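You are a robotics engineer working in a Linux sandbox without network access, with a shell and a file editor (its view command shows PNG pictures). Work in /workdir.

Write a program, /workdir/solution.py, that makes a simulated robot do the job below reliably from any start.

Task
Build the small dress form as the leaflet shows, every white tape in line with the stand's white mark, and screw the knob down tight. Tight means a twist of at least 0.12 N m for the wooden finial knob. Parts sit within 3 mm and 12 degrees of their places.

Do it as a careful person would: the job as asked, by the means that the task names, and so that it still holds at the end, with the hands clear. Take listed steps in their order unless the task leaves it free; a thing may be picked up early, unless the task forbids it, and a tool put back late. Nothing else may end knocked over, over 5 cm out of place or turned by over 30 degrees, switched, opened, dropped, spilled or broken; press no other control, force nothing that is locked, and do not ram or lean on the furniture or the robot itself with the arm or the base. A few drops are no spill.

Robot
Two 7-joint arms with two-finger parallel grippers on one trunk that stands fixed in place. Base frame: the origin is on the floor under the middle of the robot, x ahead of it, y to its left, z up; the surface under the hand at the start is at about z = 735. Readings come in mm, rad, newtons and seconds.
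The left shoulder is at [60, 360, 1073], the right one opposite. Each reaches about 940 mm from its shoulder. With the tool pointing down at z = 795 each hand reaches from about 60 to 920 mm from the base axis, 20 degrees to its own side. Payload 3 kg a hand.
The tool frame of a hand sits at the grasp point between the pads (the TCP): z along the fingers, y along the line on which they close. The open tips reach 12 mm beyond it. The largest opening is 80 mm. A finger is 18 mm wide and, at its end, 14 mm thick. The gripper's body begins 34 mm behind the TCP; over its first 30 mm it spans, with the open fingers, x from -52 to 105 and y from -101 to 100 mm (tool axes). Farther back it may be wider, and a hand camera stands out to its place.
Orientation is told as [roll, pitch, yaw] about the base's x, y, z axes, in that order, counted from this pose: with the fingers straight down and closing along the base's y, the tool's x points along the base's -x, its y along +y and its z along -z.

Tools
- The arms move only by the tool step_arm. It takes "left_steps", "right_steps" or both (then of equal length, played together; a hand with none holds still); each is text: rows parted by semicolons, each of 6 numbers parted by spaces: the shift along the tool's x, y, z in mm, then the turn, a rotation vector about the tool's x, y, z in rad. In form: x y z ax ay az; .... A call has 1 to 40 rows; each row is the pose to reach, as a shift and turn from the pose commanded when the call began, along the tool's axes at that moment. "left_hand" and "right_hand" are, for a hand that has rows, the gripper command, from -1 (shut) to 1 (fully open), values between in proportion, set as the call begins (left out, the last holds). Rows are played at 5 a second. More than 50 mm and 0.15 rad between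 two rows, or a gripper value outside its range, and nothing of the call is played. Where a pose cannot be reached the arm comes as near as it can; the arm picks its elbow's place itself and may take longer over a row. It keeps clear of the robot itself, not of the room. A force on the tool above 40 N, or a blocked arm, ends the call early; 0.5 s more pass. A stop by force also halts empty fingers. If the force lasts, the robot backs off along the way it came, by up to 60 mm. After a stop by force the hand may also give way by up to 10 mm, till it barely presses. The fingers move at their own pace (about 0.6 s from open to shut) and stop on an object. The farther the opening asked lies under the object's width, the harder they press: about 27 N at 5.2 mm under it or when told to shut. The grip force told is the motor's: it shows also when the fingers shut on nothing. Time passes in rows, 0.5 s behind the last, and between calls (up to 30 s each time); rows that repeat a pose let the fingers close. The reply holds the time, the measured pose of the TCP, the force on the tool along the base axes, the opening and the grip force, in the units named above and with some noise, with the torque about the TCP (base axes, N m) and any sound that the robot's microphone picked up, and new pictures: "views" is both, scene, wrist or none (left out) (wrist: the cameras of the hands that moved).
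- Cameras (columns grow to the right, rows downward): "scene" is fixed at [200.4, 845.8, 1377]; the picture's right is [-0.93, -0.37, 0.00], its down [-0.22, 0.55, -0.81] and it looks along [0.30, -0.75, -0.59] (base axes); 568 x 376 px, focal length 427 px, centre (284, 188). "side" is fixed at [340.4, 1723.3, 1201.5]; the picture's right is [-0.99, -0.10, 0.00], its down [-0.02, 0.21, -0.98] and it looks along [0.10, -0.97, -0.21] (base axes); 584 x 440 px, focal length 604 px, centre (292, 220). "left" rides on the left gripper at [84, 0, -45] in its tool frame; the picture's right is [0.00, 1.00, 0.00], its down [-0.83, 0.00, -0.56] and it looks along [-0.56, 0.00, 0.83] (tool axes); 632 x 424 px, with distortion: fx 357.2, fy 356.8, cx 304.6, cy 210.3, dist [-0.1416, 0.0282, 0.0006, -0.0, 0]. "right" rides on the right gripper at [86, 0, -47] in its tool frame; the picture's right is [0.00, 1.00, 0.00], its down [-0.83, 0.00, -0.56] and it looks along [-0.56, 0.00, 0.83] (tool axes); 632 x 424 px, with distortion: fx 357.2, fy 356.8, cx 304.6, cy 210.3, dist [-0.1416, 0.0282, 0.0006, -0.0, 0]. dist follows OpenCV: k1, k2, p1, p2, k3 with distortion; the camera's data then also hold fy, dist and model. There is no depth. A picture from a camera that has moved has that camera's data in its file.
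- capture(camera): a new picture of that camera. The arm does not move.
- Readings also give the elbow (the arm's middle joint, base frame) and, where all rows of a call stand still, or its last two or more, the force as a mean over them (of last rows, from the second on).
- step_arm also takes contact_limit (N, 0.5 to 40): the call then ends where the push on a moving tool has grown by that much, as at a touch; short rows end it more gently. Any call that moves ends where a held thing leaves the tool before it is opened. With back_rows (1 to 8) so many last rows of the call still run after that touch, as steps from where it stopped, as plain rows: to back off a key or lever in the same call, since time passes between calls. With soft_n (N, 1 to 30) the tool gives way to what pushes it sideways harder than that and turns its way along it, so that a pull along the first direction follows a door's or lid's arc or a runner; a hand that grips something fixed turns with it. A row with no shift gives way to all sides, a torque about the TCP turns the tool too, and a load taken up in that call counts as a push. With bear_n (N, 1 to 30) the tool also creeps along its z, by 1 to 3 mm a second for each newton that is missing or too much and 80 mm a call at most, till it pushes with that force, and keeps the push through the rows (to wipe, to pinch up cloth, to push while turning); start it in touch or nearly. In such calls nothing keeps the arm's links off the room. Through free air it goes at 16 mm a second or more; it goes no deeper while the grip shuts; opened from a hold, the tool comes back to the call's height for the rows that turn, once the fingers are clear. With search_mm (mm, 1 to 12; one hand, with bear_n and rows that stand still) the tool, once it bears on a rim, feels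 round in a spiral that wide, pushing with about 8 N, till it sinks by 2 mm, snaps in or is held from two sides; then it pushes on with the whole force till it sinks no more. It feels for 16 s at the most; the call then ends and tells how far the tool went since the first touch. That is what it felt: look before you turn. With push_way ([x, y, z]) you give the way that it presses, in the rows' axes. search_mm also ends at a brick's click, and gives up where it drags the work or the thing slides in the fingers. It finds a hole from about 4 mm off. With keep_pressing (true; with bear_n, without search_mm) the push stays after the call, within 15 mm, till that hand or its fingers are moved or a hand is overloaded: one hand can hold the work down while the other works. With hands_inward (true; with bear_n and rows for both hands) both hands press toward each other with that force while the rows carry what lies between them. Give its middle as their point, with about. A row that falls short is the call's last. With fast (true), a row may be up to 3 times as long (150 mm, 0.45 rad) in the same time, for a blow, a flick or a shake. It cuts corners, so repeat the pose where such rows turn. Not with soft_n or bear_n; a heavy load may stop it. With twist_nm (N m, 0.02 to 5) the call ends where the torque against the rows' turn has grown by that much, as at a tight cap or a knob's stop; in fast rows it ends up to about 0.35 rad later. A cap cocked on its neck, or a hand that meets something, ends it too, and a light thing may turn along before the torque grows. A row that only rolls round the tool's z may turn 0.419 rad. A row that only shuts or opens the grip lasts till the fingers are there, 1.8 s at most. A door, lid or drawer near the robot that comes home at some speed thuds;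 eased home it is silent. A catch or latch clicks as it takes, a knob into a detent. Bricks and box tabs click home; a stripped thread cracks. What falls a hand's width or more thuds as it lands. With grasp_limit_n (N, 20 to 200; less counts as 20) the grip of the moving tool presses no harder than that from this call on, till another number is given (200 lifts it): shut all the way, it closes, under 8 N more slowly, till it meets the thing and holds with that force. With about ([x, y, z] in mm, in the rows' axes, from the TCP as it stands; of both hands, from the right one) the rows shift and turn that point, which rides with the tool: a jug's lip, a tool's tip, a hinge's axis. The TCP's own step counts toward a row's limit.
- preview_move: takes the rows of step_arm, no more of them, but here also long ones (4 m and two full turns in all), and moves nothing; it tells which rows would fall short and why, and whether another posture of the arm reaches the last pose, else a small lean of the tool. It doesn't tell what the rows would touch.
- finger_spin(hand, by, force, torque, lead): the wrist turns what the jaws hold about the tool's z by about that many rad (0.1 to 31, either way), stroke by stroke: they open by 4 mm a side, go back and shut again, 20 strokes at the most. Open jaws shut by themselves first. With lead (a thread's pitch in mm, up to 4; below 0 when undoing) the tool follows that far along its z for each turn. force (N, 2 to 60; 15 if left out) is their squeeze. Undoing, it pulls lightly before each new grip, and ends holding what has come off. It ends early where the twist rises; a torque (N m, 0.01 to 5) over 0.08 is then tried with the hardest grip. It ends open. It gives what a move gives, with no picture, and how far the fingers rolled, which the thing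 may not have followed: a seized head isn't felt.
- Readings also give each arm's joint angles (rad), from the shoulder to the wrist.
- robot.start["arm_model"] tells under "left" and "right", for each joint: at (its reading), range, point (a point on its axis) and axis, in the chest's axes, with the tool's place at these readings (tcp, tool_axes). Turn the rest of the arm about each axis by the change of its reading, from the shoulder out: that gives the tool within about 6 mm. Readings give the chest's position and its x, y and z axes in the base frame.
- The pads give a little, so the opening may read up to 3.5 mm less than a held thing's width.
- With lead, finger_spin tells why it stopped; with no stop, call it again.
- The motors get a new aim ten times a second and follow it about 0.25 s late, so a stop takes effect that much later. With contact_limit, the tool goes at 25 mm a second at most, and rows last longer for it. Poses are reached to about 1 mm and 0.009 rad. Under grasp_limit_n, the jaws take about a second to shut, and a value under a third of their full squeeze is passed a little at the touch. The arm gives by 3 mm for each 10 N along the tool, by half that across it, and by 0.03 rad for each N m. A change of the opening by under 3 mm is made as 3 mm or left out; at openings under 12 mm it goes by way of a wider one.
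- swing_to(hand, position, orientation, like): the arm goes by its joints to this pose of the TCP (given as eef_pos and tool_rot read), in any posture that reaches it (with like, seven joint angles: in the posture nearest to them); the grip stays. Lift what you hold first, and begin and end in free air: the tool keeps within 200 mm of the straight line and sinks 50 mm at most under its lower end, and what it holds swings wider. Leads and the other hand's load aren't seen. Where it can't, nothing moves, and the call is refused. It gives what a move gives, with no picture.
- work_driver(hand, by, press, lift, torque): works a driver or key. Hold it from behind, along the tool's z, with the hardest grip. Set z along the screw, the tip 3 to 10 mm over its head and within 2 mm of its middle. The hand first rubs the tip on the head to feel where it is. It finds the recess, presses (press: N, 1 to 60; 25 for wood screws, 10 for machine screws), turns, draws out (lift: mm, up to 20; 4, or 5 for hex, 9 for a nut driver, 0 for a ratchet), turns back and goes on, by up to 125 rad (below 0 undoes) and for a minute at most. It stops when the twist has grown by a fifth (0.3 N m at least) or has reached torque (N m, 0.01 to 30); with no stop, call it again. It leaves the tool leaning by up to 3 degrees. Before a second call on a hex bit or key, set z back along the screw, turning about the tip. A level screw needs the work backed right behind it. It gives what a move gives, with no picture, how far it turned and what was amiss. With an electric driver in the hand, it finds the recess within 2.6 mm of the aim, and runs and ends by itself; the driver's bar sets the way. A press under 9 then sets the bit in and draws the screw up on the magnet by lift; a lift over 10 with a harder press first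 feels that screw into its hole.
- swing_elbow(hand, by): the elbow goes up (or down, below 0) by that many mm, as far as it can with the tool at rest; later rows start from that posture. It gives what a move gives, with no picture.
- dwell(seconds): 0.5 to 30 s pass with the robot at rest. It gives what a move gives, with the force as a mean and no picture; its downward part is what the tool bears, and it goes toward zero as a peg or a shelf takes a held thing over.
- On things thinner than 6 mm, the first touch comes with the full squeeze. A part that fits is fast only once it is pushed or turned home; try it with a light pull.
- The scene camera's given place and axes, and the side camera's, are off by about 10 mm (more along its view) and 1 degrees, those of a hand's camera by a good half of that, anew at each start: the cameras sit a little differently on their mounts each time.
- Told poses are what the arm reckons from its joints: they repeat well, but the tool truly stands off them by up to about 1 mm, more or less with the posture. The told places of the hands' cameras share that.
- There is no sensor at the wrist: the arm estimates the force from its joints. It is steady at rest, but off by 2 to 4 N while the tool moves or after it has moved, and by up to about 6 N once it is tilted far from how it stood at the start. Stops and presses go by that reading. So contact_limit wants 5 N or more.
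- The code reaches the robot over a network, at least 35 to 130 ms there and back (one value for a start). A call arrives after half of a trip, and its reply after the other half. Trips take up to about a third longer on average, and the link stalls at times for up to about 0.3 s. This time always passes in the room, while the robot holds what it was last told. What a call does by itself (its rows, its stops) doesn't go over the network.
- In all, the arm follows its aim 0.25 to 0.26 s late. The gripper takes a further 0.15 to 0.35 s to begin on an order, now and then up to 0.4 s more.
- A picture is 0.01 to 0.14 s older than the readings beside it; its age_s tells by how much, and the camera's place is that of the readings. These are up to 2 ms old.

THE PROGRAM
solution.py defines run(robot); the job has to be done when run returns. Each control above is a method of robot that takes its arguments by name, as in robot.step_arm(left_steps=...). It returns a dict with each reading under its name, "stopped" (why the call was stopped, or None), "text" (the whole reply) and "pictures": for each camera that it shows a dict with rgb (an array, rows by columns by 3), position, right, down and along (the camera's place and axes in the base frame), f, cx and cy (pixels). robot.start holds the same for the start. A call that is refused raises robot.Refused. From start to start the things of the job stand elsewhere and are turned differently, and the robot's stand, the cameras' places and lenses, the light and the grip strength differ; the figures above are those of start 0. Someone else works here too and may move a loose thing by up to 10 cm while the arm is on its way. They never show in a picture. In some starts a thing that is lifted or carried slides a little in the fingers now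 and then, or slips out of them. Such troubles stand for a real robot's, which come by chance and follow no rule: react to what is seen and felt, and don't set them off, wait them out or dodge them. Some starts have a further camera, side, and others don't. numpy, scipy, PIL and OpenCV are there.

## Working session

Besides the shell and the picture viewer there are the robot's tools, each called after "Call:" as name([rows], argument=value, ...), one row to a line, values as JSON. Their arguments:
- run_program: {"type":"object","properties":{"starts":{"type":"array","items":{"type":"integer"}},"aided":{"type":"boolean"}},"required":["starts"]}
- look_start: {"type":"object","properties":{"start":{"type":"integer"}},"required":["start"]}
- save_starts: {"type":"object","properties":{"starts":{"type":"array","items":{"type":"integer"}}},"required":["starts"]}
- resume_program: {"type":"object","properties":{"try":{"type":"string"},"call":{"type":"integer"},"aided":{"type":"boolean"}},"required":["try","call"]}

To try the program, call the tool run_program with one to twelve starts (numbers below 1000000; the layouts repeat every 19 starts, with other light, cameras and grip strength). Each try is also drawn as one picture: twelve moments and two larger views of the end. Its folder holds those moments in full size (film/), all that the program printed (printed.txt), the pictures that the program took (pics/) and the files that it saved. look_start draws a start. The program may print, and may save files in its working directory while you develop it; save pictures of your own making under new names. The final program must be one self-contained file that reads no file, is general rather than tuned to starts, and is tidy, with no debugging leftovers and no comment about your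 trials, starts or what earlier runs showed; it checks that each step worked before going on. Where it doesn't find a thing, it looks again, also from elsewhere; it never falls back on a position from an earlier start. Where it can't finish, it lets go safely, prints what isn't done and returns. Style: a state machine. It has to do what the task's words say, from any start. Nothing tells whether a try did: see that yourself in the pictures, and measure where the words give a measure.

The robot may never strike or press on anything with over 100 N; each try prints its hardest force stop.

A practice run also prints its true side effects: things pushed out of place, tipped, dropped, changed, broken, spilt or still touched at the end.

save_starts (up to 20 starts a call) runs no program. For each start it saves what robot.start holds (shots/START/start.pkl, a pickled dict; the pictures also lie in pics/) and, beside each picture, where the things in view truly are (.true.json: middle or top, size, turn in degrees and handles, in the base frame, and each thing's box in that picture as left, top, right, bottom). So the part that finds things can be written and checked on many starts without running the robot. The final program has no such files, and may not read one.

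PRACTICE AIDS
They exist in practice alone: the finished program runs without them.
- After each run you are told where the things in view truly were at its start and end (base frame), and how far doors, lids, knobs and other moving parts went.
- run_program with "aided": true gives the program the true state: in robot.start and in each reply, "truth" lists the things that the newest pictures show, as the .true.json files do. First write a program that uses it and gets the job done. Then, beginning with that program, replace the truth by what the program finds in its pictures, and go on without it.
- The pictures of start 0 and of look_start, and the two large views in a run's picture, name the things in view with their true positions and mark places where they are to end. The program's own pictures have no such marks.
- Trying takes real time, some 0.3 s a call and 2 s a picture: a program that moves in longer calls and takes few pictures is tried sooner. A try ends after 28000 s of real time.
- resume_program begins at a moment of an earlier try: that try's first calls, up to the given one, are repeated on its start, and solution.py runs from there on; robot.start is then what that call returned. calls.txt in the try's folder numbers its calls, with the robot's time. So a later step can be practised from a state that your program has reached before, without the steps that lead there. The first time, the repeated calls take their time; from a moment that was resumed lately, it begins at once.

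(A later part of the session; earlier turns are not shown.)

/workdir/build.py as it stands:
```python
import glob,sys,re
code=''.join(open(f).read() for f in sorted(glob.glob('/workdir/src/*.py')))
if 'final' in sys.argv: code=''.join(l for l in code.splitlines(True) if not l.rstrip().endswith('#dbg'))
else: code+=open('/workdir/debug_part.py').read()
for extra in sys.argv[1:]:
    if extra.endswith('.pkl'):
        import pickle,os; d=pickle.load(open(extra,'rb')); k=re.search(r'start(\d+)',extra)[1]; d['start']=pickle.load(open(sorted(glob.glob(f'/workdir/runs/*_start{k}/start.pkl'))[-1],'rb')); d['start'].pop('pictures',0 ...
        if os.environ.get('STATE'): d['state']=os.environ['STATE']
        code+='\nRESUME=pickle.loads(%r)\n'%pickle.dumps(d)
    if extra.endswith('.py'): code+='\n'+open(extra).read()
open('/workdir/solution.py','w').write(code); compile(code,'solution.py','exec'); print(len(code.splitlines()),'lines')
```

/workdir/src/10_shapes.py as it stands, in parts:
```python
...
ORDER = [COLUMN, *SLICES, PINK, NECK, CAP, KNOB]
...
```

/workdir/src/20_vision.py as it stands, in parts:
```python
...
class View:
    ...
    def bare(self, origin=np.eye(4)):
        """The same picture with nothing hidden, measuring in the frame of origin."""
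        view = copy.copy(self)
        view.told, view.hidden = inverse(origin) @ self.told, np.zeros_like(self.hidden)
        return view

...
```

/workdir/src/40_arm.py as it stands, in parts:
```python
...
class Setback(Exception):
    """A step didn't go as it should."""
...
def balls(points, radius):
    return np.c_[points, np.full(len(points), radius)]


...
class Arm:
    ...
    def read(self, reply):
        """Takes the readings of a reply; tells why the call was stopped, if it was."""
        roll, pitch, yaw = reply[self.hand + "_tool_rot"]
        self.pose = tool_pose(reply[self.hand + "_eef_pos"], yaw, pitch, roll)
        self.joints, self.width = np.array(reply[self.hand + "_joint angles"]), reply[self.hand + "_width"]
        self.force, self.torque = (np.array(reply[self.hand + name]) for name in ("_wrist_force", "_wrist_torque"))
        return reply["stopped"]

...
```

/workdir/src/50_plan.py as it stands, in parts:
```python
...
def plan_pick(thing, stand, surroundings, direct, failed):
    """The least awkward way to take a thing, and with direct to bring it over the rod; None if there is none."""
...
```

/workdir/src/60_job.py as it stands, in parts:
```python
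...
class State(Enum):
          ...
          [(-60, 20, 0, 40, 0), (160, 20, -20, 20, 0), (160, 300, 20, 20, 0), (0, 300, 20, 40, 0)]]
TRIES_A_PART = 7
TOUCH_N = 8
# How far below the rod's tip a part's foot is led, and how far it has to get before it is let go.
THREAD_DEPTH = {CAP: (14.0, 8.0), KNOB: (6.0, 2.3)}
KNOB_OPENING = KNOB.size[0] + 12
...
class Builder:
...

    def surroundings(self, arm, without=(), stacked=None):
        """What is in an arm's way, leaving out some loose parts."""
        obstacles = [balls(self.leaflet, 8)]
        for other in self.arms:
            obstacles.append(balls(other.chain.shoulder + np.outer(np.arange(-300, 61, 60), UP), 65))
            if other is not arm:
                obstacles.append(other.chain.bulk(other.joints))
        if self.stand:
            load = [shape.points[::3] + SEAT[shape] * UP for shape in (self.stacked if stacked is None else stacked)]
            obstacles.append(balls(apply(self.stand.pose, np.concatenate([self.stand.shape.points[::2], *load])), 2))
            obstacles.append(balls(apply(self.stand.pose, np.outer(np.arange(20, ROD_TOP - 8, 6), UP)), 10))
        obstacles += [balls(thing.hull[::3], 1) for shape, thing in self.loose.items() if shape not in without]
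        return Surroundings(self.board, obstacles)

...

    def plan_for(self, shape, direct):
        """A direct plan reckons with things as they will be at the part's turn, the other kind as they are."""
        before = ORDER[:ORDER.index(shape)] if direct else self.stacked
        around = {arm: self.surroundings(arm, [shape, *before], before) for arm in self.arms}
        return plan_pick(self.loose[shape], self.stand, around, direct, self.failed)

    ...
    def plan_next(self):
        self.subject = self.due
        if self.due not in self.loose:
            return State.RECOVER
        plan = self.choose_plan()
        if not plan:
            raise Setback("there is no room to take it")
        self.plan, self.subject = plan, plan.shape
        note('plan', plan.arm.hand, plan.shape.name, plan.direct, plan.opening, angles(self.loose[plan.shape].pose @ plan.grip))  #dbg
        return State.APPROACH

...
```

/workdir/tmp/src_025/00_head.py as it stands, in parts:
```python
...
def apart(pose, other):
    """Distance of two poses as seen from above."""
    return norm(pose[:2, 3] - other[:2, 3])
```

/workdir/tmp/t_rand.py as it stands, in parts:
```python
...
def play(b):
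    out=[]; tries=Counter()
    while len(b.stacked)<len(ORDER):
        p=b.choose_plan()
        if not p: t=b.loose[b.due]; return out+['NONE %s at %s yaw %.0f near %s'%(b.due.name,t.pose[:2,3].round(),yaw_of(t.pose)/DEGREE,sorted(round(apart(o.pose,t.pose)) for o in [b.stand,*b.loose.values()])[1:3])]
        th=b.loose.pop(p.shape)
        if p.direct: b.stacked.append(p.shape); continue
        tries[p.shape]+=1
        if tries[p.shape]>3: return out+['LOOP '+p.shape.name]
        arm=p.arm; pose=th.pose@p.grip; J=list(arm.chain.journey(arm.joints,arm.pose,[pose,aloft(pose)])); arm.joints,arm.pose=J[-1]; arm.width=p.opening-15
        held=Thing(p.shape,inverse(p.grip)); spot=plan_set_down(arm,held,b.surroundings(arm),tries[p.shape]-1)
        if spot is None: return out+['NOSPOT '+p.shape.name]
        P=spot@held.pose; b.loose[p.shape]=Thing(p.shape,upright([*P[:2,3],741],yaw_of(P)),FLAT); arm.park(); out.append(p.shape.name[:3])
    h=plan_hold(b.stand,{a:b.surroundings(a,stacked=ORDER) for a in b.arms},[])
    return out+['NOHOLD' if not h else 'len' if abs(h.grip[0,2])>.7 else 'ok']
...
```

```bash
cd /workdir; export OMP_NUM_THREADS=1 OPENBLAS_NUM_THREADS=1; python - <<'EOF'
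p='src/60_job.py'; s=open(p).read()
s=s.replace('''    def surroundings(self, arm, without=(), stacked=None):
        """What is in an arm's way, leaving out some loose parts."""
        obstacles = [balls(self.leaflet, 8)]
''','''    def surroundings(self, arm, without=(), stacked=None, berth=LEAFLET_BERTHS[0]):
        """What is in an arm's way, leaving out some loose parts."""
        obstacles = [balls(self.leaflet, berth)]
''')
s=s.replace("TRIES_A_PART = 7\n","TRIES_A_PART = 7\n# What is added to the leaflet's outline, which is itself drawn wide; the narrow berths are for cornered parts.\nLEAFLET_BERTHS = (8, -2, -12)\n")
old=s[s.index("    def plan_for("):s.index("        self.plan, self.subject = plan, plan.shape")]
new='''    def plan_for(self, shape, direct, berth=LEAFLET_BERTHS[0]):
        """A direct plan reckons with things as they will be at the part's turn, the other kind as they are."""
        before = ORDER[:ORDER.index(shape)] if direct else self.stacked
        around = {arm: self.surroundings(arm, [shape, *before], before, berth) for arm in self.arms}
        return plan_pick(self.loose[shape], self.stand, around, direct, self.failed)

    def plans(self):
        """Plans for the next move, or None for those that fail, in the order in which they are wanted."""
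        for shape in ORDER[len(self.stacked) + 1:]:
            if shape in self.loose and shape not in self.within_reach:
                self.within_reach.add(shape)
                if not self.plan_for(shape, True):
                    yield self.plan_for(shape, False)
        yield self.plan_for(self.due, True)
        for berth in LEAFLET_BERTHS:
            yield self.plan_for(self.due, False, berth)
        place = self.loose[self.due].pose
        for neighbour in sorted(self.loose.values(), key=lambda thing: apart(thing.pose, place))[1:]:
            if apart(neighbour.pose, place) < 110:
                yield self.plan_for(neighbour.shape, False)

    def plan_next(self):
        """Parts that couldn't go straight onto the rod are moved aside early, while the rod is still bare."""
        self.subject = self.due
        if self.due not in self.loose:
            return State.RECOVER
        plan = next(filter(None, self.plans()), None)
        if not plan:
            raise Setback("there is no room to take it")
'''
s=s.replace(old,new)
open(p,'w').write(s)
EOF
sed -i 's/p=b.choose_plan()/p=next(filter(None,b.plans()),None)/' tmp/t_rand.py
for s in 23 37 42 47 53; do timeout 100 python tmp/t_rand.py $s $((s+1)); done
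```

```text
23 4 0s pin NONE red slice at [594. -12.] yaw -98 near [110, 208]
37 18 0s NONE knob at [679. -15.] yaw 0 near [105]
42 4 0s tea pur ok
47 9 0s col NONE neck at [533. -23.] yaw 0 near [91, 172]
53 15 0s yel kno blu NONE neck at [524. -43.] yaw 0 near [82, 117]
```

```bash
cd /workdir; export OMP_NUM_THREADS=1 OPENBLAS_NUM_THREADS=1; python - <<'EOF'
p='src/60_job.py'; s=open(p).read()
s=s.replace('''                    yield self.plan_for(shape, False)
        yield self.plan_for(self.due, True)
        for berth in LEAFLET_BERTHS:
            yield self.plan_for(self.due, False, berth)
''','''                    yield from (self.plan_for(shape, False, berth) for berth in LEAFLET_BERTHS)
        yield self.plan_for(self.due, True)
        yield from (self.plan_for(self.due, False, berth) for berth in LEAFLET_BERTHS)
''')
open(p,'w').write(s)
EOF
for s in 23 37 42 47 53; do timeout 100 python tmp/t_rand.py $s $((s+1)); done; python build.py; (timeout 500 python tmp/t_rand.py 80 130 > tmp/o1.txt &  timeout 500 python tmp/t_rand.py 130 180 > tmp/o2.txt; wait); cat tmp/o1.txt tmp/o2.txt | wc -l; cat tmp/o1.txt tmp/o2.txt | grep -v " ok$"
```

```text
23 4 0s pin NONE red slice at [594. -12.] yaw -98 near [110, 208]
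37 18 0s kno ok
42 4 0s pur tea ok
47 9 0s nec col ok
53 15 0s blu yel kno NONE neck at [524. -43.] yaw 0 near [82, 117]
1808 lines
100
83 7 0s red NONE teal slice at [710. -62.] yaw 168 near [107, 154]
147 14 0s yel NONE neck cap at [690. -70.] yaw 0 near [111, 341]
```

Call:
run_program(starts=[25,21,27,32,30,19,36,43], aided=true)

```text
start 25: the program ran to its end; ended at 789 s after 428 calls; force stops 0; side effects: none; picture: runs/031_start25/film.png
truly, at the start (base frame, mm): iron dress form stand middle [573.0, -58.0, 869.0], turned -90.0 degrees; turned column middle [471.0, -125.0, 761.0], turned 36.0 degrees; purple felt slice middle [476.0, -413.0, 751.0], turned 171.0 degrees; blue felt slice middle [524.0, 364.0, 751.0], turned 15.0 degrees; teal felt slice middle [413.0, -45.0, 751.0], turned 172.0 degrees; green felt slice middle [633.0, 99.0, 751.0], turned 137.0 degrees; yellow felt slice middle [448.0, -506.0, 750.0], turned -131.0 degrees; orange felt slice middle [460.0, 108.0, 751.0], turned 36.0 degrees; red felt slice middle [402.0, 290.0, 751.0], turned -39.0 degrees; pink felt slice middle [622.0, -423.0, 752.0], turned -58.0 degrees; cream felt neck middle [362.0, -160.0, 749.0], turned 156.0 degrees; brass neck cap middle [574.0, -160.0, 746.0], turned 55.0 degrees; wooden finial knob middle [377.0, -372.0, 756.0], turned 8.0 degrees; dress form leaflet middle [868.0, 93.0, 868.0], turned -83.0 degrees; dress form project board middle [528.0, -58.0, 738.0], turned -90.0 degrees
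truly, at the end (base frame, mm): iron dress form stand middle [573.0, -58.0, 869.0], turned -93.0 degrees; turned column middle [574.0, -58.0, 779.0], turned 92.0 degrees; purple felt slice middle [575.0, -58.0, 809.0], turned -94.0 degrees; blue felt slice middle [575.0, -57.0, 829.0], turned -94.0 degrees; teal felt slice middle [574.0, -58.0, 849.0], turned -94.0 degrees; green felt slice middle [572.0, -58.0, 869.0], turned -93.0 degrees; yellow felt slice middle [569.0, -57.0, 889.0], turned -92.0 degrees; orange felt slice middle [568.0, -57.0, 909.0], turned -94.0 degrees; red felt slice middle [568.0, -57.0, 929.0], turned -92.0 degrees; pink felt slice middle [571.0, -57.0, 950.0], turned -93.0 degrees; cream felt neck middle [573.0, -57.0, 969.0], turned 42.0 degrees; brass neck cap middle [573.0, -57.0, 982.0], turned -139.0 degrees; wooden finial knob middle [573.0, -57.0, 1003.0], turned -38.0 degrees
neck cap: it was set aside to be taken anew
knob: it was set aside to be taken anew
column: on the stand
purple slice: on the stand
blue slice: on the stand
teal slice: on the stand
green slice: on the stand
yellow slice: on the stand
orange slice: on the stand
red slice: on the stand
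pink slice: on the stand
neck: on the stand
neck cap: on the stand
knob: on the stand
knob: tight
The dress form is built.

start 21: the program ran to its end; ended at 788 s after 424 calls; force stops 0; side effects: none; picture: runs/031_start21/film.png
truly, at the start (base frame, mm): iron dress form stand middle [520.0, -60.0, 869.0], turned -90.0 degrees; turned column middle [403.0, -127.0, 761.0], turned 164.0 degrees; purple felt slice middle [479.0, -455.0, 751.0], turned 36.0 degrees; blue felt slice middle [537.0, 318.0, 751.0], turned -125.0 degrees; teal felt slice middle [382.0, -229.0, 751.0], turned 56.0 degrees; green felt slice middle [600.0, 122.0, 751.0], turned 40.0 degrees; yellow felt slice middle [376.0, -447.0, 751.0], turned 71.0 degrees; orange felt slice middle [336.0, 135.0, 751.0], turned 124.0 degrees; red felt slice middle [329.0, -21.0, 751.0], turned 9.0 degrees; pink felt slice middle [633.0, -182.0, 752.0], turned 161.0 degrees; cream felt neck middle [291.0, -369.0, 748.0], turned 133.0 degrees; brass neck cap middle [414.0, 23.0, 746.0], turned -88.0 degrees; wooden finial knob middle [519.0, -150.0, 756.0], turned 89.0 degrees; dress form leaflet middle [828.0, 154.0, 868.0], turned -88.0 degrees; dress form project board middle [475.0, -60.0, 738.0], turned -90.0 degrees
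truly, at the end (base frame, mm): iron dress form stand middle [519.0, -61.0, 869.0], turned -92.0 degrees; turned column middle [519.0, -61.0, 779.0], turned -177.0 degrees; purple felt slice middle [520.0, -61.0, 809.0], turned -91.0 degrees; blue felt slice middle [521.0, -60.0, 829.0], turned -91.0 degrees; teal felt slice middle [520.0, -61.0, 849.0], turned -93.0 degrees; green felt slice middle [519.0, -61.0, 869.0], turned -91.0 degrees; yellow felt slice middle [516.0, -61.0, 889.0], turned -91.0 degrees; orange felt slice middle [514.0, -61.0, 909.0], turned -91.0 degrees; red felt slice middle [514.0, -60.0, 929.0], turned -92.0 degrees; pink felt slice middle [518.0, -60.0, 950.0], turned -91.0 degrees; cream felt neck middle [519.0, -61.0, 969.0], turned 73.0 degrees; brass neck cap middle [519.0, -61.0, 982.0], turned -108.0 degrees; wooden finial knob middle [519.0, -61.0, 1003.0], turned -141.0 degrees
neck: it was set aside to be taken anew
knob: it was set aside to be taken anew
column: on the stand
purple slice: on the stand
blue slice: on the stand
teal slice: on the stand
green slice: on the stand
yellow slice: on the stand
orange slice: on the stand
red slice: on the stand
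pink slice: on the stand
neck: on the stand
neck cap: on the stand
knob: on the stand
knob: tight
The dress form is built.

start 27: the program ran to its end; ended at 758 s after 403 calls; force stops 0; side effects: none; picture: runs/031_start27/film.png
truly, at the start (base frame, mm): iron dress form stand middle [464.0, -77.0, 869.0], turned -25.0 degrees; turned column middle [328.0, -164.0, 761.0], turned 102.0 degrees; purple felt slice middle [371.0, -358.0, 751.0], turned -152.0 degrees; blue felt slice middle [505.0, 296.0, 751.0], turned 15.0 degrees; teal felt slice middle [263.0, -210.0, 751.0], turned 96.0 degrees; green felt slice middle [492.0, 54.0, 751.0], turned 156.0 degrees; yellow felt slice middle [451.0, -499.0, 751.0], turned -3.0 degrees; orange felt slice middle [279.0, 74.0, 751.0], turned -46.0 degrees; red felt slice middle [295.0, 240.0, 751.0], turned -33.0 degrees; pink felt slice middle [563.0, -420.0, 752.0], turned 72.0 degrees; cream felt neck middle [579.0, -555.0, 749.0], turned 148.0 degrees; brass neck cap middle [445.0, -239.0, 746.0], turned 27.0 degrees; wooden finial knob middle [425.0, -182.0, 756.0], turned 32.0 degrees; dress form project board middle [436.0, -125.0, 738.0], turned -90.0 degrees; dress form leaflet middle [785.0, -13.0, 868.0], turned -88.0 degrees
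truly, at the end (base frame, mm): iron dress form stand middle [464.0, -76.0, 869.0], turned -27.0 degrees; turned column middle [465.0, -76.0, 779.0], turned 35.0 degrees; purple felt slice middle [465.0, -75.0, 809.0], turned -27.0 degrees; blue felt slice middle [465.0, -75.0, 829.0], turned -27.0 degrees; teal felt slice middle [465.0, -75.0, 849.0], turned -27.0 degrees; green felt slice middle [464.0, -77.0, 869.0], turned -26.0 degrees; yellow felt slice middle [463.0, -79.0, 889.0], turned -26.0 degrees; orange felt slice middle [462.0, -81.0, 909.0], turned -26.0 degrees; red felt slice middle [462.0, -80.0, 929.0], turned -26.0 degrees; pink felt slice middle [464.0, -78.0, 950.0], turned -26.0 degrees; cream felt neck middle [464.0, -76.0, 969.0], turned -175.0 degrees; brass neck cap middle [464.0, -76.0, 982.0], turned -54.0 degrees; wooden finial knob middle [464.0, -76.0, 1003.0], turned -95.0 degrees
green slice: it was set aside to be taken anew
column: on the stand
purple slice: on the stand
blue slice: on the stand
teal slice: on the stand
green slice: on the stand
yellow slice: on the stand
orange slice: on the stand
red slice: on the stand
pink slice: on the stand
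neck: on the stand
neck cap: on the stand
knob: on the stand
knob: tight
The dress form is built.

start 32: the program ran to its end; ended at 735 s after 398 calls; force stops 0; side effects: none; picture: runs/031_start32/film.png
truly, at the start (base frame, mm): iron dress form stand middle [504.0, -40.0, 869.0], turned -141.0 degrees; turned column middle [364.0, 126.0, 761.0], turned 77.0 degrees; purple felt slice middle [324.0, -349.0, 751.0], turned -54.0 degrees; blue felt slice middle [483.0, 357.0, 751.0], turned -148.0 degrees; teal felt slice middle [383.0, -250.0, 751.0], turned -173.0 degrees; green felt slice middle [607.0, 226.0, 751.0], turned 145.0 degrees; yellow felt slice middle [410.0, -483.0, 751.0], turned 138.0 degrees; orange felt slice middle [338.0, 349.0, 751.0], turned -122.0 degrees; red felt slice middle [325.0, 35.0, 751.0], turned 5.0 degrees; pink felt slice middle [650.0, -336.0, 752.0], turned 65.0 degrees; cream felt neck middle [500.0, -228.0, 749.0], turned -105.0 degrees; brass neck cap middle [570.0, 333.0, 746.0], turned 0.0 degrees; wooden finial knob middle [399.0, 193.0, 756.0], turned -128.0 degrees; dress form leaflet middle [793.0, 136.0, 868.0], turned -84.0 degrees; dress form project board middle [475.0, -60.0, 738.0], turned -90.0 degrees
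truly, at the end (base frame, mm): iron dress form stand middle [505.0, -40.0, 869.0], turned -142.0 degrees; turned column middle [505.0, -41.0, 779.0], turned 123.0 degrees; purple felt slice middle [505.0, -42.0, 809.0], turned -144.0 degrees; blue felt slice middle [506.0, -41.0, 829.0], turned -143.0 degrees; teal felt slice middle [505.0, -41.0, 849.0], turned -142.0 degrees; green felt slice middle [504.0, -40.0, 869.0], turned -141.0 degrees; yellow felt slice middle [502.0, -37.0, 889.0], turned -141.0 degrees; orange felt slice middle [501.0, -37.0, 909.0], turned -141.0 degrees; red felt slice middle [501.0, -37.0, 929.0], turned -141.0 degrees; pink felt slice middle [504.0, -39.0, 950.0], turned -142.0 degrees; cream felt neck middle [504.0, -40.0, 969.0], turned -55.0 degrees; brass neck cap middle [505.0, -40.0, 982.0], turned -77.0 degrees; wooden finial knob middle [505.0, -40.0, 1003.0], turned 99.0 degrees
green slice: it was set aside to be taken anew
column: on the stand
purple slice: on the stand
blue slice: on the stand
teal slice: on the stand
green slice: on the stand
yellow slice: on the stand
orange slice: on the stand
red slice: on the stand
pink slice: on the stand
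neck: on the stand
neck cap: on the stand
knob: on the stand
knob: tight
The dress form is built.

start 30: the program ran to its end; ended at 804 s after 444 calls; force stops 0; side effects: none; picture: runs/031_start30/film.png
truly, at the start (base frame, mm): iron dress form stand middle [503.0, -22.0, 869.0], turned 114.0 degrees; turned column middle [316.0, 175.0, 761.0], turned -61.0 degrees; purple felt slice middle [443.0, -285.0, 751.0], turned -88.0 degrees; blue felt slice middle [554.0, 390.0, 751.0], turned 5.0 degrees; teal felt slice middle [370.0, 57.0, 751.0], turned 110.0 degrees; green felt slice middle [561.0, 206.0, 751.0], turned -60.0 degrees; yellow felt slice middle [330.0, -369.0, 751.0], turned 5.0 degrees; orange felt slice middle [430.0, 151.0, 751.0], turned -166.0 degrees; red felt slice middle [407.0, 306.0, 751.0], turned 172.0 degrees; pink felt slice middle [656.0, -85.0, 752.0], turned 147.0 degrees; cream felt neck middle [287.0, -134.0, 746.0], turned -104.0 degrees; brass neck cap middle [505.0, 290.0, 746.0], turned -120.0 degrees; wooden finial knob middle [515.0, -188.0, 756.0], turned -52.0 degrees; dress form leaflet middle [844.0, 204.0, 868.0], turned -82.0 degrees; dress form project board middle [480.0, -34.0, 738.0], turned -91.0 degrees
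truly, at the end (base frame, mm): iron dress form stand middle [503.0, -22.0, 869.0], turned 113.0 degrees; turned column middle [504.0, -22.0, 779.0], turned 20.0 degrees; purple felt slice middle [501.0, -23.0, 809.0], turned 111.0 degrees; blue felt slice middle [501.0, -23.0, 829.0], turned 112.0 degrees; teal felt slice middle [502.0, -22.0, 849.0], turned 114.0 degrees; green felt slice middle [504.0, -22.0, 869.0], turned 114.0 degrees; yellow felt slice middle [506.0, -20.0, 889.0], turned 113.0 degrees; orange felt slice middle [508.0, -20.0, 909.0], turned 113.0 degrees; red felt slice middle [507.0, -21.0, 929.0], turned 113.0 degrees; pink felt slice middle [504.0, -21.0, 950.0], turned 113.0 degrees; cream felt neck middle [503.0, -22.0, 968.0], turned -89.0 degrees; brass neck cap middle [503.0, -22.0, 982.0], turned 0.0 degrees; wooden finial knob middle [503.0, -22.0, 1003.0], turned 97.0 degrees
green slice: it was set aside to be taken anew
column: on the stand
purple slice: on the stand
blue slice: on the stand
teal slice: on the stand
green slice: on the stand
yellow slice: on the stand
orange slice: on the stand
red slice: on the stand
pink slice: on the stand
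neck: on the stand
neck cap: the left arm didn't get where it should: stopped (left hand): the held thing left the tool; the commanded pose is now the measured one
neck cap: on the stand
knob: on the stand
knob: tight
The dress form is built.

start 19: the program ran to its end; ended at 678 s after 381 calls; force stops 0; side effects: none; picture: runs/031_start19/film.png
truly, at the start (base frame, mm): iron dress form stand middle [506.0, 8.0, 869.0], turned 112.0 degrees; turned column middle [304.0, 66.0, 761.0], turned 7.0 degrees; purple felt slice middle [539.0, -356.0, 751.0], turned 49.0 degrees; blue felt slice middle [514.0, 455.0, 751.0], turned 132.0 degrees; teal felt slice middle [352.0, -81.0, 751.0], turned -143.0 degrees; green felt slice middle [566.0, 321.0, 751.0], turned 99.0 degrees; yellow felt slice middle [349.0, -325.0, 751.0], turned 66.0 degrees; orange felt slice middle [487.0, 231.0, 751.0], turned 9.0 degrees; red felt slice middle [361.0, 323.0, 751.0], turned -137.0 degrees; pink felt slice middle [626.0, -179.0, 752.0], turned -137.0 degrees; cream felt neck middle [504.0, 118.0, 749.0], turned -4.0 degrees; brass neck cap middle [487.0, 162.0, 746.0], turned -101.0 degrees; wooden finial knob middle [449.0, -110.0, 756.0], turned -5.0 degrees; dress form project board middle [482.0, 45.0, 738.0], turned -89.0 degrees; dress form leaflet middle [870.0, 186.0, 868.0], turned -105.0 degrees
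truly, at the end (base frame, mm): iron dress form stand middle [506.0, 8.0, 869.0], turned 111.0 degrees; turned column middle [506.0, 8.0, 779.0], turned 77.0 degrees; purple felt slice middle [505.0, 7.0, 809.0], turned 111.0 degrees; blue felt slice middle [505.0, 7.0, 829.0], turned 111.0 degrees; teal felt slice middle [505.0, 7.0, 849.0], turned 111.0 degrees; green felt slice middle [507.0, 8.0, 869.0], turned 111.0 degrees; yellow felt slice middle [510.0, 9.0, 889.0], turned 109.0 degrees; orange felt slice middle [511.0, 9.0, 909.0], turned 110.0 degrees; red felt slice middle [511.0, 10.0, 929.0], turned 110.0 degrees; pink felt slice middle [508.0, 9.0, 950.0], turned 110.0 degrees; cream felt neck middle [507.0, 8.0, 969.0], turned 8.0 degrees; brass neck cap middle [506.0, 8.0, 982.0], turned -93.0 degrees; wooden finial knob middle [506.0, 8.0, 1003.0], turned 31.0 degrees
column: on the stand
purple slice: on the stand
blue slice: on the stand
teal slice: on the stand
green slice: on the stand
yellow slice: on the stand
orange slice: on the stand
red slice: on the stand
pink slice: on the stand
neck: on the stand
neck cap: on the stand
knob: on the stand
knob: tight
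The dress form is built.

start 36: the program ran to its end; ended at 792 s after 421 calls; force stops 1, the hardest at 40 N; side effects: none; picture: runs/031_start36/film.png
truly, at the start (base frame, mm): iron dress form stand middle [401.0, 207.0, 869.0], turned -178.0 degrees; turned column middle [494.0, 334.0, 761.0], turned 80.0 degrees; purple felt slice middle [531.0, -348.0, 751.0], turned -141.0 degrees; blue felt slice middle [663.0, 352.0, 751.0], turned 168.0 degrees; teal felt slice middle [372.0, -170.0, 751.0], turned -123.0 degrees; green felt slice middle [682.0, 169.0, 751.0], turned -108.0 degrees; yellow felt slice middle [393.0, -314.0, 751.0], turned -167.0 degrees; orange felt slice middle [533.0, 77.0, 751.0], turned 14.0 degrees; red felt slice middle [409.0, 366.0, 751.0], turned 155.0 degrees; pink felt slice middle [702.0, -372.0, 752.0], turned 18.0 degrees; cream felt neck middle [416.0, -3.0, 749.0], turned -91.0 degrees; brass neck cap middle [347.0, -20.0, 746.0], turned -58.0 degrees; wooden finial knob middle [381.0, -78.0, 756.0], turned -88.0 degrees; dress form project board middle [529.0, -31.0, 738.0], turned -90.0 degrees; dress form leaflet middle [868.0, 94.0, 868.0], turned -98.0 degrees
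truly, at the end (base frame, mm): iron dress form stand middle [401.0, 206.0, 869.0], turned 178.0 degrees; turned column middle [401.0, 206.0, 779.0], turned -30.0 degrees; purple felt slice middle [401.0, 205.0, 809.0], turned 179.0 degrees; blue felt slice middle [401.0, 204.0, 829.0], turned 179.0 degrees; teal felt slice middle [401.0, 205.0, 849.0], turned 179.0 degrees; green felt slice middle [401.0, 206.0, 869.0], turned 179.0 degrees; yellow felt slice middle [401.0, 209.0, 889.0], turned 178.0 degrees; orange felt slice middle [401.0, 211.0, 909.0], turned 178.0 degrees; red felt slice middle [401.0, 211.0, 929.0], turned 179.0 degrees; pink felt slice middle [401.0, 207.0, 950.0], turned 178.0 degrees; cream felt neck middle [401.0, 206.0, 969.0], turned -62.0 degrees; brass neck cap middle [401.0, 206.0, 982.0], turned -159.0 degrees; wooden finial knob middle [401.0, 206.0, 1003.0], turned 111.0 degrees
green slice: it was set aside to be taken anew
column: on the stand
purple slice: on the stand
blue slice: on the stand
teal slice: on the stand
green slice: on the stand
yellow slice: on the stand
orange slice: on the stand
red slice: on the stand
pink slice: on the stand
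neck: on the stand
neck cap: on the stand
knob: on the stand
knob: tight
The dress form is built.

start 43: the program ran to its end; ended at 793 s after 424 calls; force stops 0; side effects: none; picture: runs/031_start43/film.png
truly, at the start (base frame, mm): iron dress form stand middle [471.0, 108.0, 869.0], turned 75.0 degrees; turned column middle [298.0, 151.0, 761.0], turned 15.0 degrees; purple felt slice middle [405.0, -205.0, 751.0], turned 114.0 degrees; blue felt slice middle [548.0, 428.0, 751.0], turned 142.0 degrees; teal felt slice middle [273.0, -259.0, 751.0], turned 68.0 degrees; green felt slice middle [547.0, 318.0, 751.0], turned 123.0 degrees; yellow felt slice middle [448.0, -93.0, 751.0], turned 67.0 degrees; orange felt slice middle [390.0, 284.0, 751.0], turned 6.0 degrees; red felt slice middle [268.0, 267.0, 751.0], turned -75.0 degrees; pink felt slice middle [639.0, -372.0, 746.0], turned 110.0 degrees; cream felt neck middle [274.0, 88.0, 749.0], turned 83.0 degrees; brass neck cap middle [276.0, 387.0, 746.0], turned -76.0 degrees; wooden finial knob middle [261.0, -66.0, 756.0], turned -70.0 degrees; dress form project board middle [425.0, 22.0, 738.0], turned -90.0 degrees; dress form leaflet middle [756.0, 168.0, 868.0], turned -89.0 degrees
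truly, at the end (base frame, mm): iron dress form stand middle [470.0, 108.0, 869.0], turned 76.0 degrees; turned column middle [470.0, 108.0, 779.0], turned 67.0 degrees; purple felt slice middle [469.0, 108.0, 809.0], turned 77.0 degrees; blue felt slice middle [469.0, 108.0, 829.0], turned 76.0 degrees; teal felt slice middle [469.0, 108.0, 849.0], turned 76.0 degrees; green felt slice middle [470.0, 108.0, 869.0], turned 76.0 degrees; yellow felt slice middle [473.0, 107.0, 889.0], turned 76.0 degrees; orange felt slice middle [475.0, 107.0, 909.0], turned 76.0 degrees; red felt slice middle [475.0, 106.0, 929.0], turned 76.0 degrees; pink felt slice middle [472.0, 107.0, 950.0], turned 75.0 degrees; cream felt neck middle [470.0, 108.0, 969.0], turned 129.0 degrees; brass neck cap middle [470.0, 108.0, 982.0], turned 34.0 degrees; wooden finial knob middle [470.0, 108.0, 1003.0], turned 169.0 degrees
green slice: it was set aside to be taken anew
red slice: it was set aside to be taken anew
column: on the stand
purple slice: on the stand
blue slice: on the stand
teal slice: on the stand
green slice: on the stand
yellow slice: on the stand
orange slice: on the stand
red slice: on the stand
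pink slice: on the stand
neck: on the stand
neck cap: on the stand
knob: on the stand
knob: tight
The dress form is built.
```

```bash
cd /workdir && ls && ls runs | tail -20 && wc -l src/*.py && export OMP_NUM_THREADS=1 OPENBLAS_NUM_THREADS=1 && timeout 300 python tmp/margins.py '031_start36*' | cut -c1-400 | head -60
```

```text
build.py
cam0.py
debug_part.py
dev.py
gridcal.py
kin0.py
lib0.py
mont.py
pics
replay.py
runs
shots
solution.py
src
start0
tmp
029_start18
029_start23
029_start26
029_start28
030_start20
030_start22
030_start24
030_start25
030_start28
030_start29
030_start31
030_start33
031_start19
031_start21
031_start25
031_start27
031_start30
031_start32
031_start36
031_start43
   97 src/00_head.py
  152 src/10_shapes.py
  265 src/20_vision.py
  282 src/30_find.py
  217 src/40_arm.py
  195 src/50_plan.py
  527 src/60_job.py
 1735 total
031_start36 seen 0.86(purple) betw 0.79(pur) held 0.52(neck) stand 0.80(223) still 0.62(neck) seat 0.67(neck) knob 0.87(358)
     83:step_arm None ['heard: thud'] | 101:step_arm None ['heard: thud'] | 155:step_arm None ['heard: thud'] | 173:step_arm None ['heard: thud'] | 237:step_arm stopped in row 3 (left hand): the force on the tool passed its limit at 40 N (the readings are from a | hold right [-0.0 1.0 -0.0] [-0.0 -1.0 -0.0] | waist 51.80 [-3.1 -3.0 -0.1]
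```

```bash
cd /workdir && cat src/00_head.py src/10_shapes.py
```

```text
"""Builds the small dress form: threads the parts on the stand's rod and screws the knob down.

Lengths are in mm, angles in rad, poses are 4 x 4 matrices in the robot's base frame.
"""
import copy
import itertools
from collections import Counter, namedtuple
from enum import Enum, auto

import cv2
import numpy as np
from scipy.spatial.transform import Rotation

TABLE_Z = 735.0
BOARD_Z = 741.0
BOARD_SIZE = np.array([360.0, 880.0])
UP = np.array([0.0, 0.0, 1.0])
TOOL_DOWN = np.diag([-1.0, 1.0, -1.0])
DEGREE = np.pi / 180


# ---------------------------------------------------------------- geometry

def turn(vector):
    return cv2.Rodrigues(np.array(vector, float))[0]


def frame(position=(0, 0, 0), axes=np.eye(3)):
    pose = np.eye(4)
    pose[:3, :3], pose[:3, 3] = axes, position
    return pose


def inverse(pose):
    return frame(-pose[:3, 3] @ pose[:3, :3], pose[:3, :3].T)


def apply(pose, points):
    return np.asarray(points, float) @ pose[:3, :3].T + pose[:3, 3]


def turn_vector(axes):
    return cv2.Rodrigues(np.ascontiguousarray(axes))[0].ravel()


def offset(pose, origin):
    """Shift and turn that lead from origin to pose, along the base's axes."""
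    return np.r_[pose[:3, 3] - origin[:3, 3], turn_vector(pose[:3, :3] @ origin[:3, :3].T)]


def nudged(pose, step):
    """The pose after a shift and a turn about its own origin, along the base's axes."""
    return frame(pose[:3, 3] + step[:3], turn(step[3:6]) @ pose[:3, :3])


def shifted(pose, shift):
    return frame(pose[:3, 3] + shift, pose[:3, :3])


def at_height(pose, z):
    return shifted(pose, (z - pose[2, 3]) * UP)


def upright(position, yaw):
    return frame(position, turn(yaw * UP))


def tool_pose(position, yaw=0.0, pitch=0.0, roll=0.0):
    return frame(position, Rotation.from_euler("xyz", [roll, pitch, yaw]).as_matrix() @ TOOL_DOWN)


def yaw_of(pose):
    return np.arctan2(pose[1, 0] - pose[0, 1], pose[0, 0] + pose[1, 1])


def tilt_of(pose):
    return np.arccos(np.clip(pose[2, 2], -1, 1))


def wrap(angle):
    return (angle + np.pi) % (2 * np.pi) - np.pi


def norm(vectors):
    return np.linalg.norm(vectors, axis=-1)


def box(*spans):
    """The corners of a box with these spans along x, y and z."""
    return np.array(list(itertools.product(*spans)), float)


def apart(pose, other):
    """Distance of two poses as seen from above."""
    return norm(pose[:2, 3] - other[:2, 3])


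# ---------------------------------------------------------------- the kit

OUTLINE, CREASE, DARK, LIGHT = range(4)
Edge = namedtuple("Edge", "points ways kind colour")
AROUND = np.linspace(0, 2 * np.pi, 48, endpoint=False)


def ring(height, half_length, front=None, back=None, power=2.4):
    """A level circle or superellipse round the z axis; the front is toward -y."""
    if front is None:
        front, back, power = half_length, half_length, 2.0
    c, s = np.cos(AROUND), np.sin(AROUND)
    x = half_length * np.sign(c) * np.abs(c) ** (2 / power)
    y = np.where(s < 0, -front, back) * np.abs(s) ** (2 / power)
    return np.c_[x, y, np.full(len(x), height)]


def oblong(height, half_x, y0, y1, count=5):
    """Points along the sides of a level rectangle, anticlockwise, and the ways along them."""
    corners = np.array([[-half_x, y0, height], [half_x, y0, height], [half_x, y1, height], [-half_x, y1, height]])
    ways = np.roll(corners, -1, 0) - corners
    points = corners[:, None] + np.linspace(0.25, 0.75, count)[:, None] * ways[:, None]
    return points.reshape(-1, 3), np.repeat(ways / norm(ways)[:, None], count, 0)


def loop(points):
    """A closed line's points and the ways along it."""
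    ways = np.roll(points, -1, 0) - np.roll(points, 1, 0)
    return points, ways / norm(ways)[:, None]


class Shape:
    """A body lofted through rings. Its origin is at the foot of its axis, which is that of its hole."""

    def __init__(self, name, colour, rings, bore=None, taped=False, soft=False, flat_top=True):
        self.name, self.colour, self.taped, self.soft, self.flat_top = name, colour, taped, soft, flat_top
        self.skin = np.array([ring(*row) for row in rings])
        self.points = self.skin.reshape(-1, 3)
        low, high = self.points.min(0), self.points.max(0)
        self.size, self.middle, self.height = high - low, (high + low) / 2, high[2]
        self.tape = None
        if taped:
            self.bore = oblong(self.height, 5.3, -3.3, 3.3)
            self.tape = np.array([0.0, self.skin[-1, :, 1].min() + 4.2, self.height])
        else:
            self.bore = loop(ring(self.height, bore)[::2]) if bore else None

    def edges(self, eye, project):
        """The edges that a camera at eye sees."""
        pixels = project(self.points).astype(np.float32)
        hull = cv2.convexHull(pixels, clockwise=True, returnPoints=False).ravel()
        ahead = np.roll(hull, -1)
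        lengths = norm(pixels[ahead] - pixels[hull])
        ends = np.cumsum(lengths)
        along = (np.arange(72) + 0.5) / 72 * ends[-1]
        side = np.searchsorted(ends, along)
        a, b = hull[side], ahead[side]
        ways = self.points[b] - self.points[a]
        points = self.points[b] - ways * ((ends[side] - along) / lengths[side])[:, None]
        solid = np.abs(a // len(AROUND) - b // len(AROUND)) <= 1
        found = [Edge(points[solid], ways[solid], OUTLINE, self.colour)]
        if eye[2] > self.height + 8:
            if self.flat_top:
                rim, ways = loop(self.skin[-1])
                facing = np.einsum("ij,ij->i", np.cross(ways, UP), eye - rim) > 0.35 * (eye[2] - self.height)
                found.append(Edge(rim[facing], ways[facing], CREASE, self.colour))
            if self.bore:
                found.append(Edge(*self.bore, DARK, self.colour))
        return found


def uncovered(edges, project, covers, margin=3):
    """What is left of edges a margin of pixels beside some convex bodies."""
    sides = []
    for body in covers:
        corners = cv2.convexHull(project(body).astype(np.float32), clockwise=True)[:, 0]
        ways = np.roll(corners, -1, 0) - corners
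        sides.append((corners, ways[:, ::-1] * [-1, 1] / (norm(ways)[:, None] + 1e-9)))
    for edge in edges:
        pixels, clear = project(edge.points), np.ones(len(edge.points), bool)
        for corners, normals in sides:
            clear &= (pixels @ normals.T - (corners * normals).sum(1)).max(1) > margin
        yield edge._replace(points=edge.points[clear], ways=edge.ways[clear])


class Knob(Shape):
    """A ball on a collar."""

    COLLAR = [(0, 9.4), (4, 9.4)]
    BALL = [(7, 9.5), (10, 12.6), (14, 13.2), (18, 13.4), (22, 13.1), (25, 11.9), (28, 8.9), (31, 4)]

    def __init__(self, colour):
        super().__init__("knob", colour, self.COLLAR + self.BALL, flat_top=False)
        self.collar, self.ball = (Shape("", colour, rings, flat_top=False) for rings in (self.COLLAR, self.BALL))

    def edges(self, eye, project):
        return [*uncovered(self.collar.edges(eye, project), project, [self.ball.points], 0),
                *uncovered(self.ball.edges(eye, project), project, [self.collar.points], 0)]


# Half length, front and back of the torso every 10 mm from the hips up; a slice is 20 mm of it.
TORSO = [(41.8, 24.0, 27.8), (43.0, 25.8, 29.4), (42.5, 25.6, 28.6), (41.5, 25.3, 28.0), (38.4, 23.2, 25.6),
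         (35.5, 21.6, 23.0), (31.4, 21.3, 20.5), (30.5, 20.7, 19.6), (30.6, 21.0, 19.6), (33.4, 25.0, 20.4),
         (35.7, 27.5, 20.8), (37.3, 30.8, 21.3), (39.0, 31.4, 21.7), (41.2, 28.2, 21.5), (43.6, 24.6, 21.5)]
SHOULDERS = [(0, *TORSO[-1]), (6, 45.7, 23.5, 21.6), (11, 45.6, 21.7, 21.0, 2.33), (16, 36.7, 17.5, 18.7, 2.13),
             (22, 17.0, 13.5, 14.0, 2.0)]

# A colour is its hue and the spread of it in degrees, then the least and the greatest saturation.
WOOD = (21, 9, 0.25, 0.6)
FELTS = {"purple": (280, 25, 0.1, 1), "blue": (226, 20, 0.1, 1), "teal": (181, 22, 0.1, 1), "green": (116, 30, 0.1, 1),
         "yellow": (45, 8, 0.35, 1), "orange": (24, 8, 0.4, 1), "red": (2, 7, 0.25, 1)}
COLUMN = Shape("column", WOOD, [(0, 17), (4, 17), (22, 15.5), (35, 17), (40, 17)], bore=6.8)
SLICES = [Shape(name + " slice", colour, [(10 * k, *TORSO[2 * i + k]) for k in range(3)], taped=True, soft=True)
          for i, (name, colour) in enumerate(FELTS.items())]
PINK = Shape("pink slice", (347, 9, 0.15, 0.55), SHOULDERS, taped=True, soft=True, flat_top=False)
NECK = Shape("neck", (39, 14, 0.11, 0.4), [(0, 13), (8, 12), (16, 13)], bore=7.3, soft=True)
CAP = Shape("neck cap", (39, 10, 0.35, 1), [(0, 16), (7, 16), (9.5, 13), (11, 8)], bore=2.8, flat_top=False)
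KNOB = Knob(WOOD)

# The leaflet's order, and the height of each part's foot over the foot of the stand.
ORDER = [COLUMN, *SLICES, PINK, NECK, CAP, KNOB]
SEAT = dict(zip(ORDER, np.cumsum([18] + [shape.height - 0.1 * shape.soft for shape in ORDER[:-1]])))
ROD_TOP = 256.0
TIP_Z = BOARD_Z + ROD_TOP


class Stand(Shape):
    """The black foot with its white mark, under the parts that are on it already.

    The grey rod hardly shows against the board, so it is only known from the foot.
    """

    MARK = np.array([[0.0, -56.2, 11.5], [0.0, -21.8, 18.0]])
    ROD = np.r_[ring(18, 5.5), ring(ROD_TOP, 5.5)]

    def __init__(self, stacked=()):
        super().__init__("stand", None, [(0, 54), (3, 56.2), (10, 56.2), (18, 17)], flat_top=False)
        self.tape = self.MARK[0] + 0.3 * (self.MARK[1] - self.MARK[0])
        self.stacked = list(stacked)
        self.bodies = [shape.points + SEAT[shape] * UP for shape in stacked] + [self.ROD]

    def edges(self, eye, project):
        line, way = np.linspace(*self.MARK, 12)[1:-1], self.MARK[1] - self.MARK[0]
        foot = [Edge(line + [2.8 * side, 0, 0], np.tile(side * way, (len(line), 1)), LIGHT, None) for side in (1, -1)]
        foot.append(super().edges(eye, project)[0]._replace(kind=DARK))
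        found = list(uncovered(foot, project, self.bodies))
        for level, shape in enumerate(self.stacked):
            seat = SEAT[shape] * UP
            outline = shape.edges(eye - seat, lambda points: project(points + seat))[0]
            found += uncovered([outline._replace(points=outline.points + seat)], project, self.bodies[level + 1:])
        return found
```

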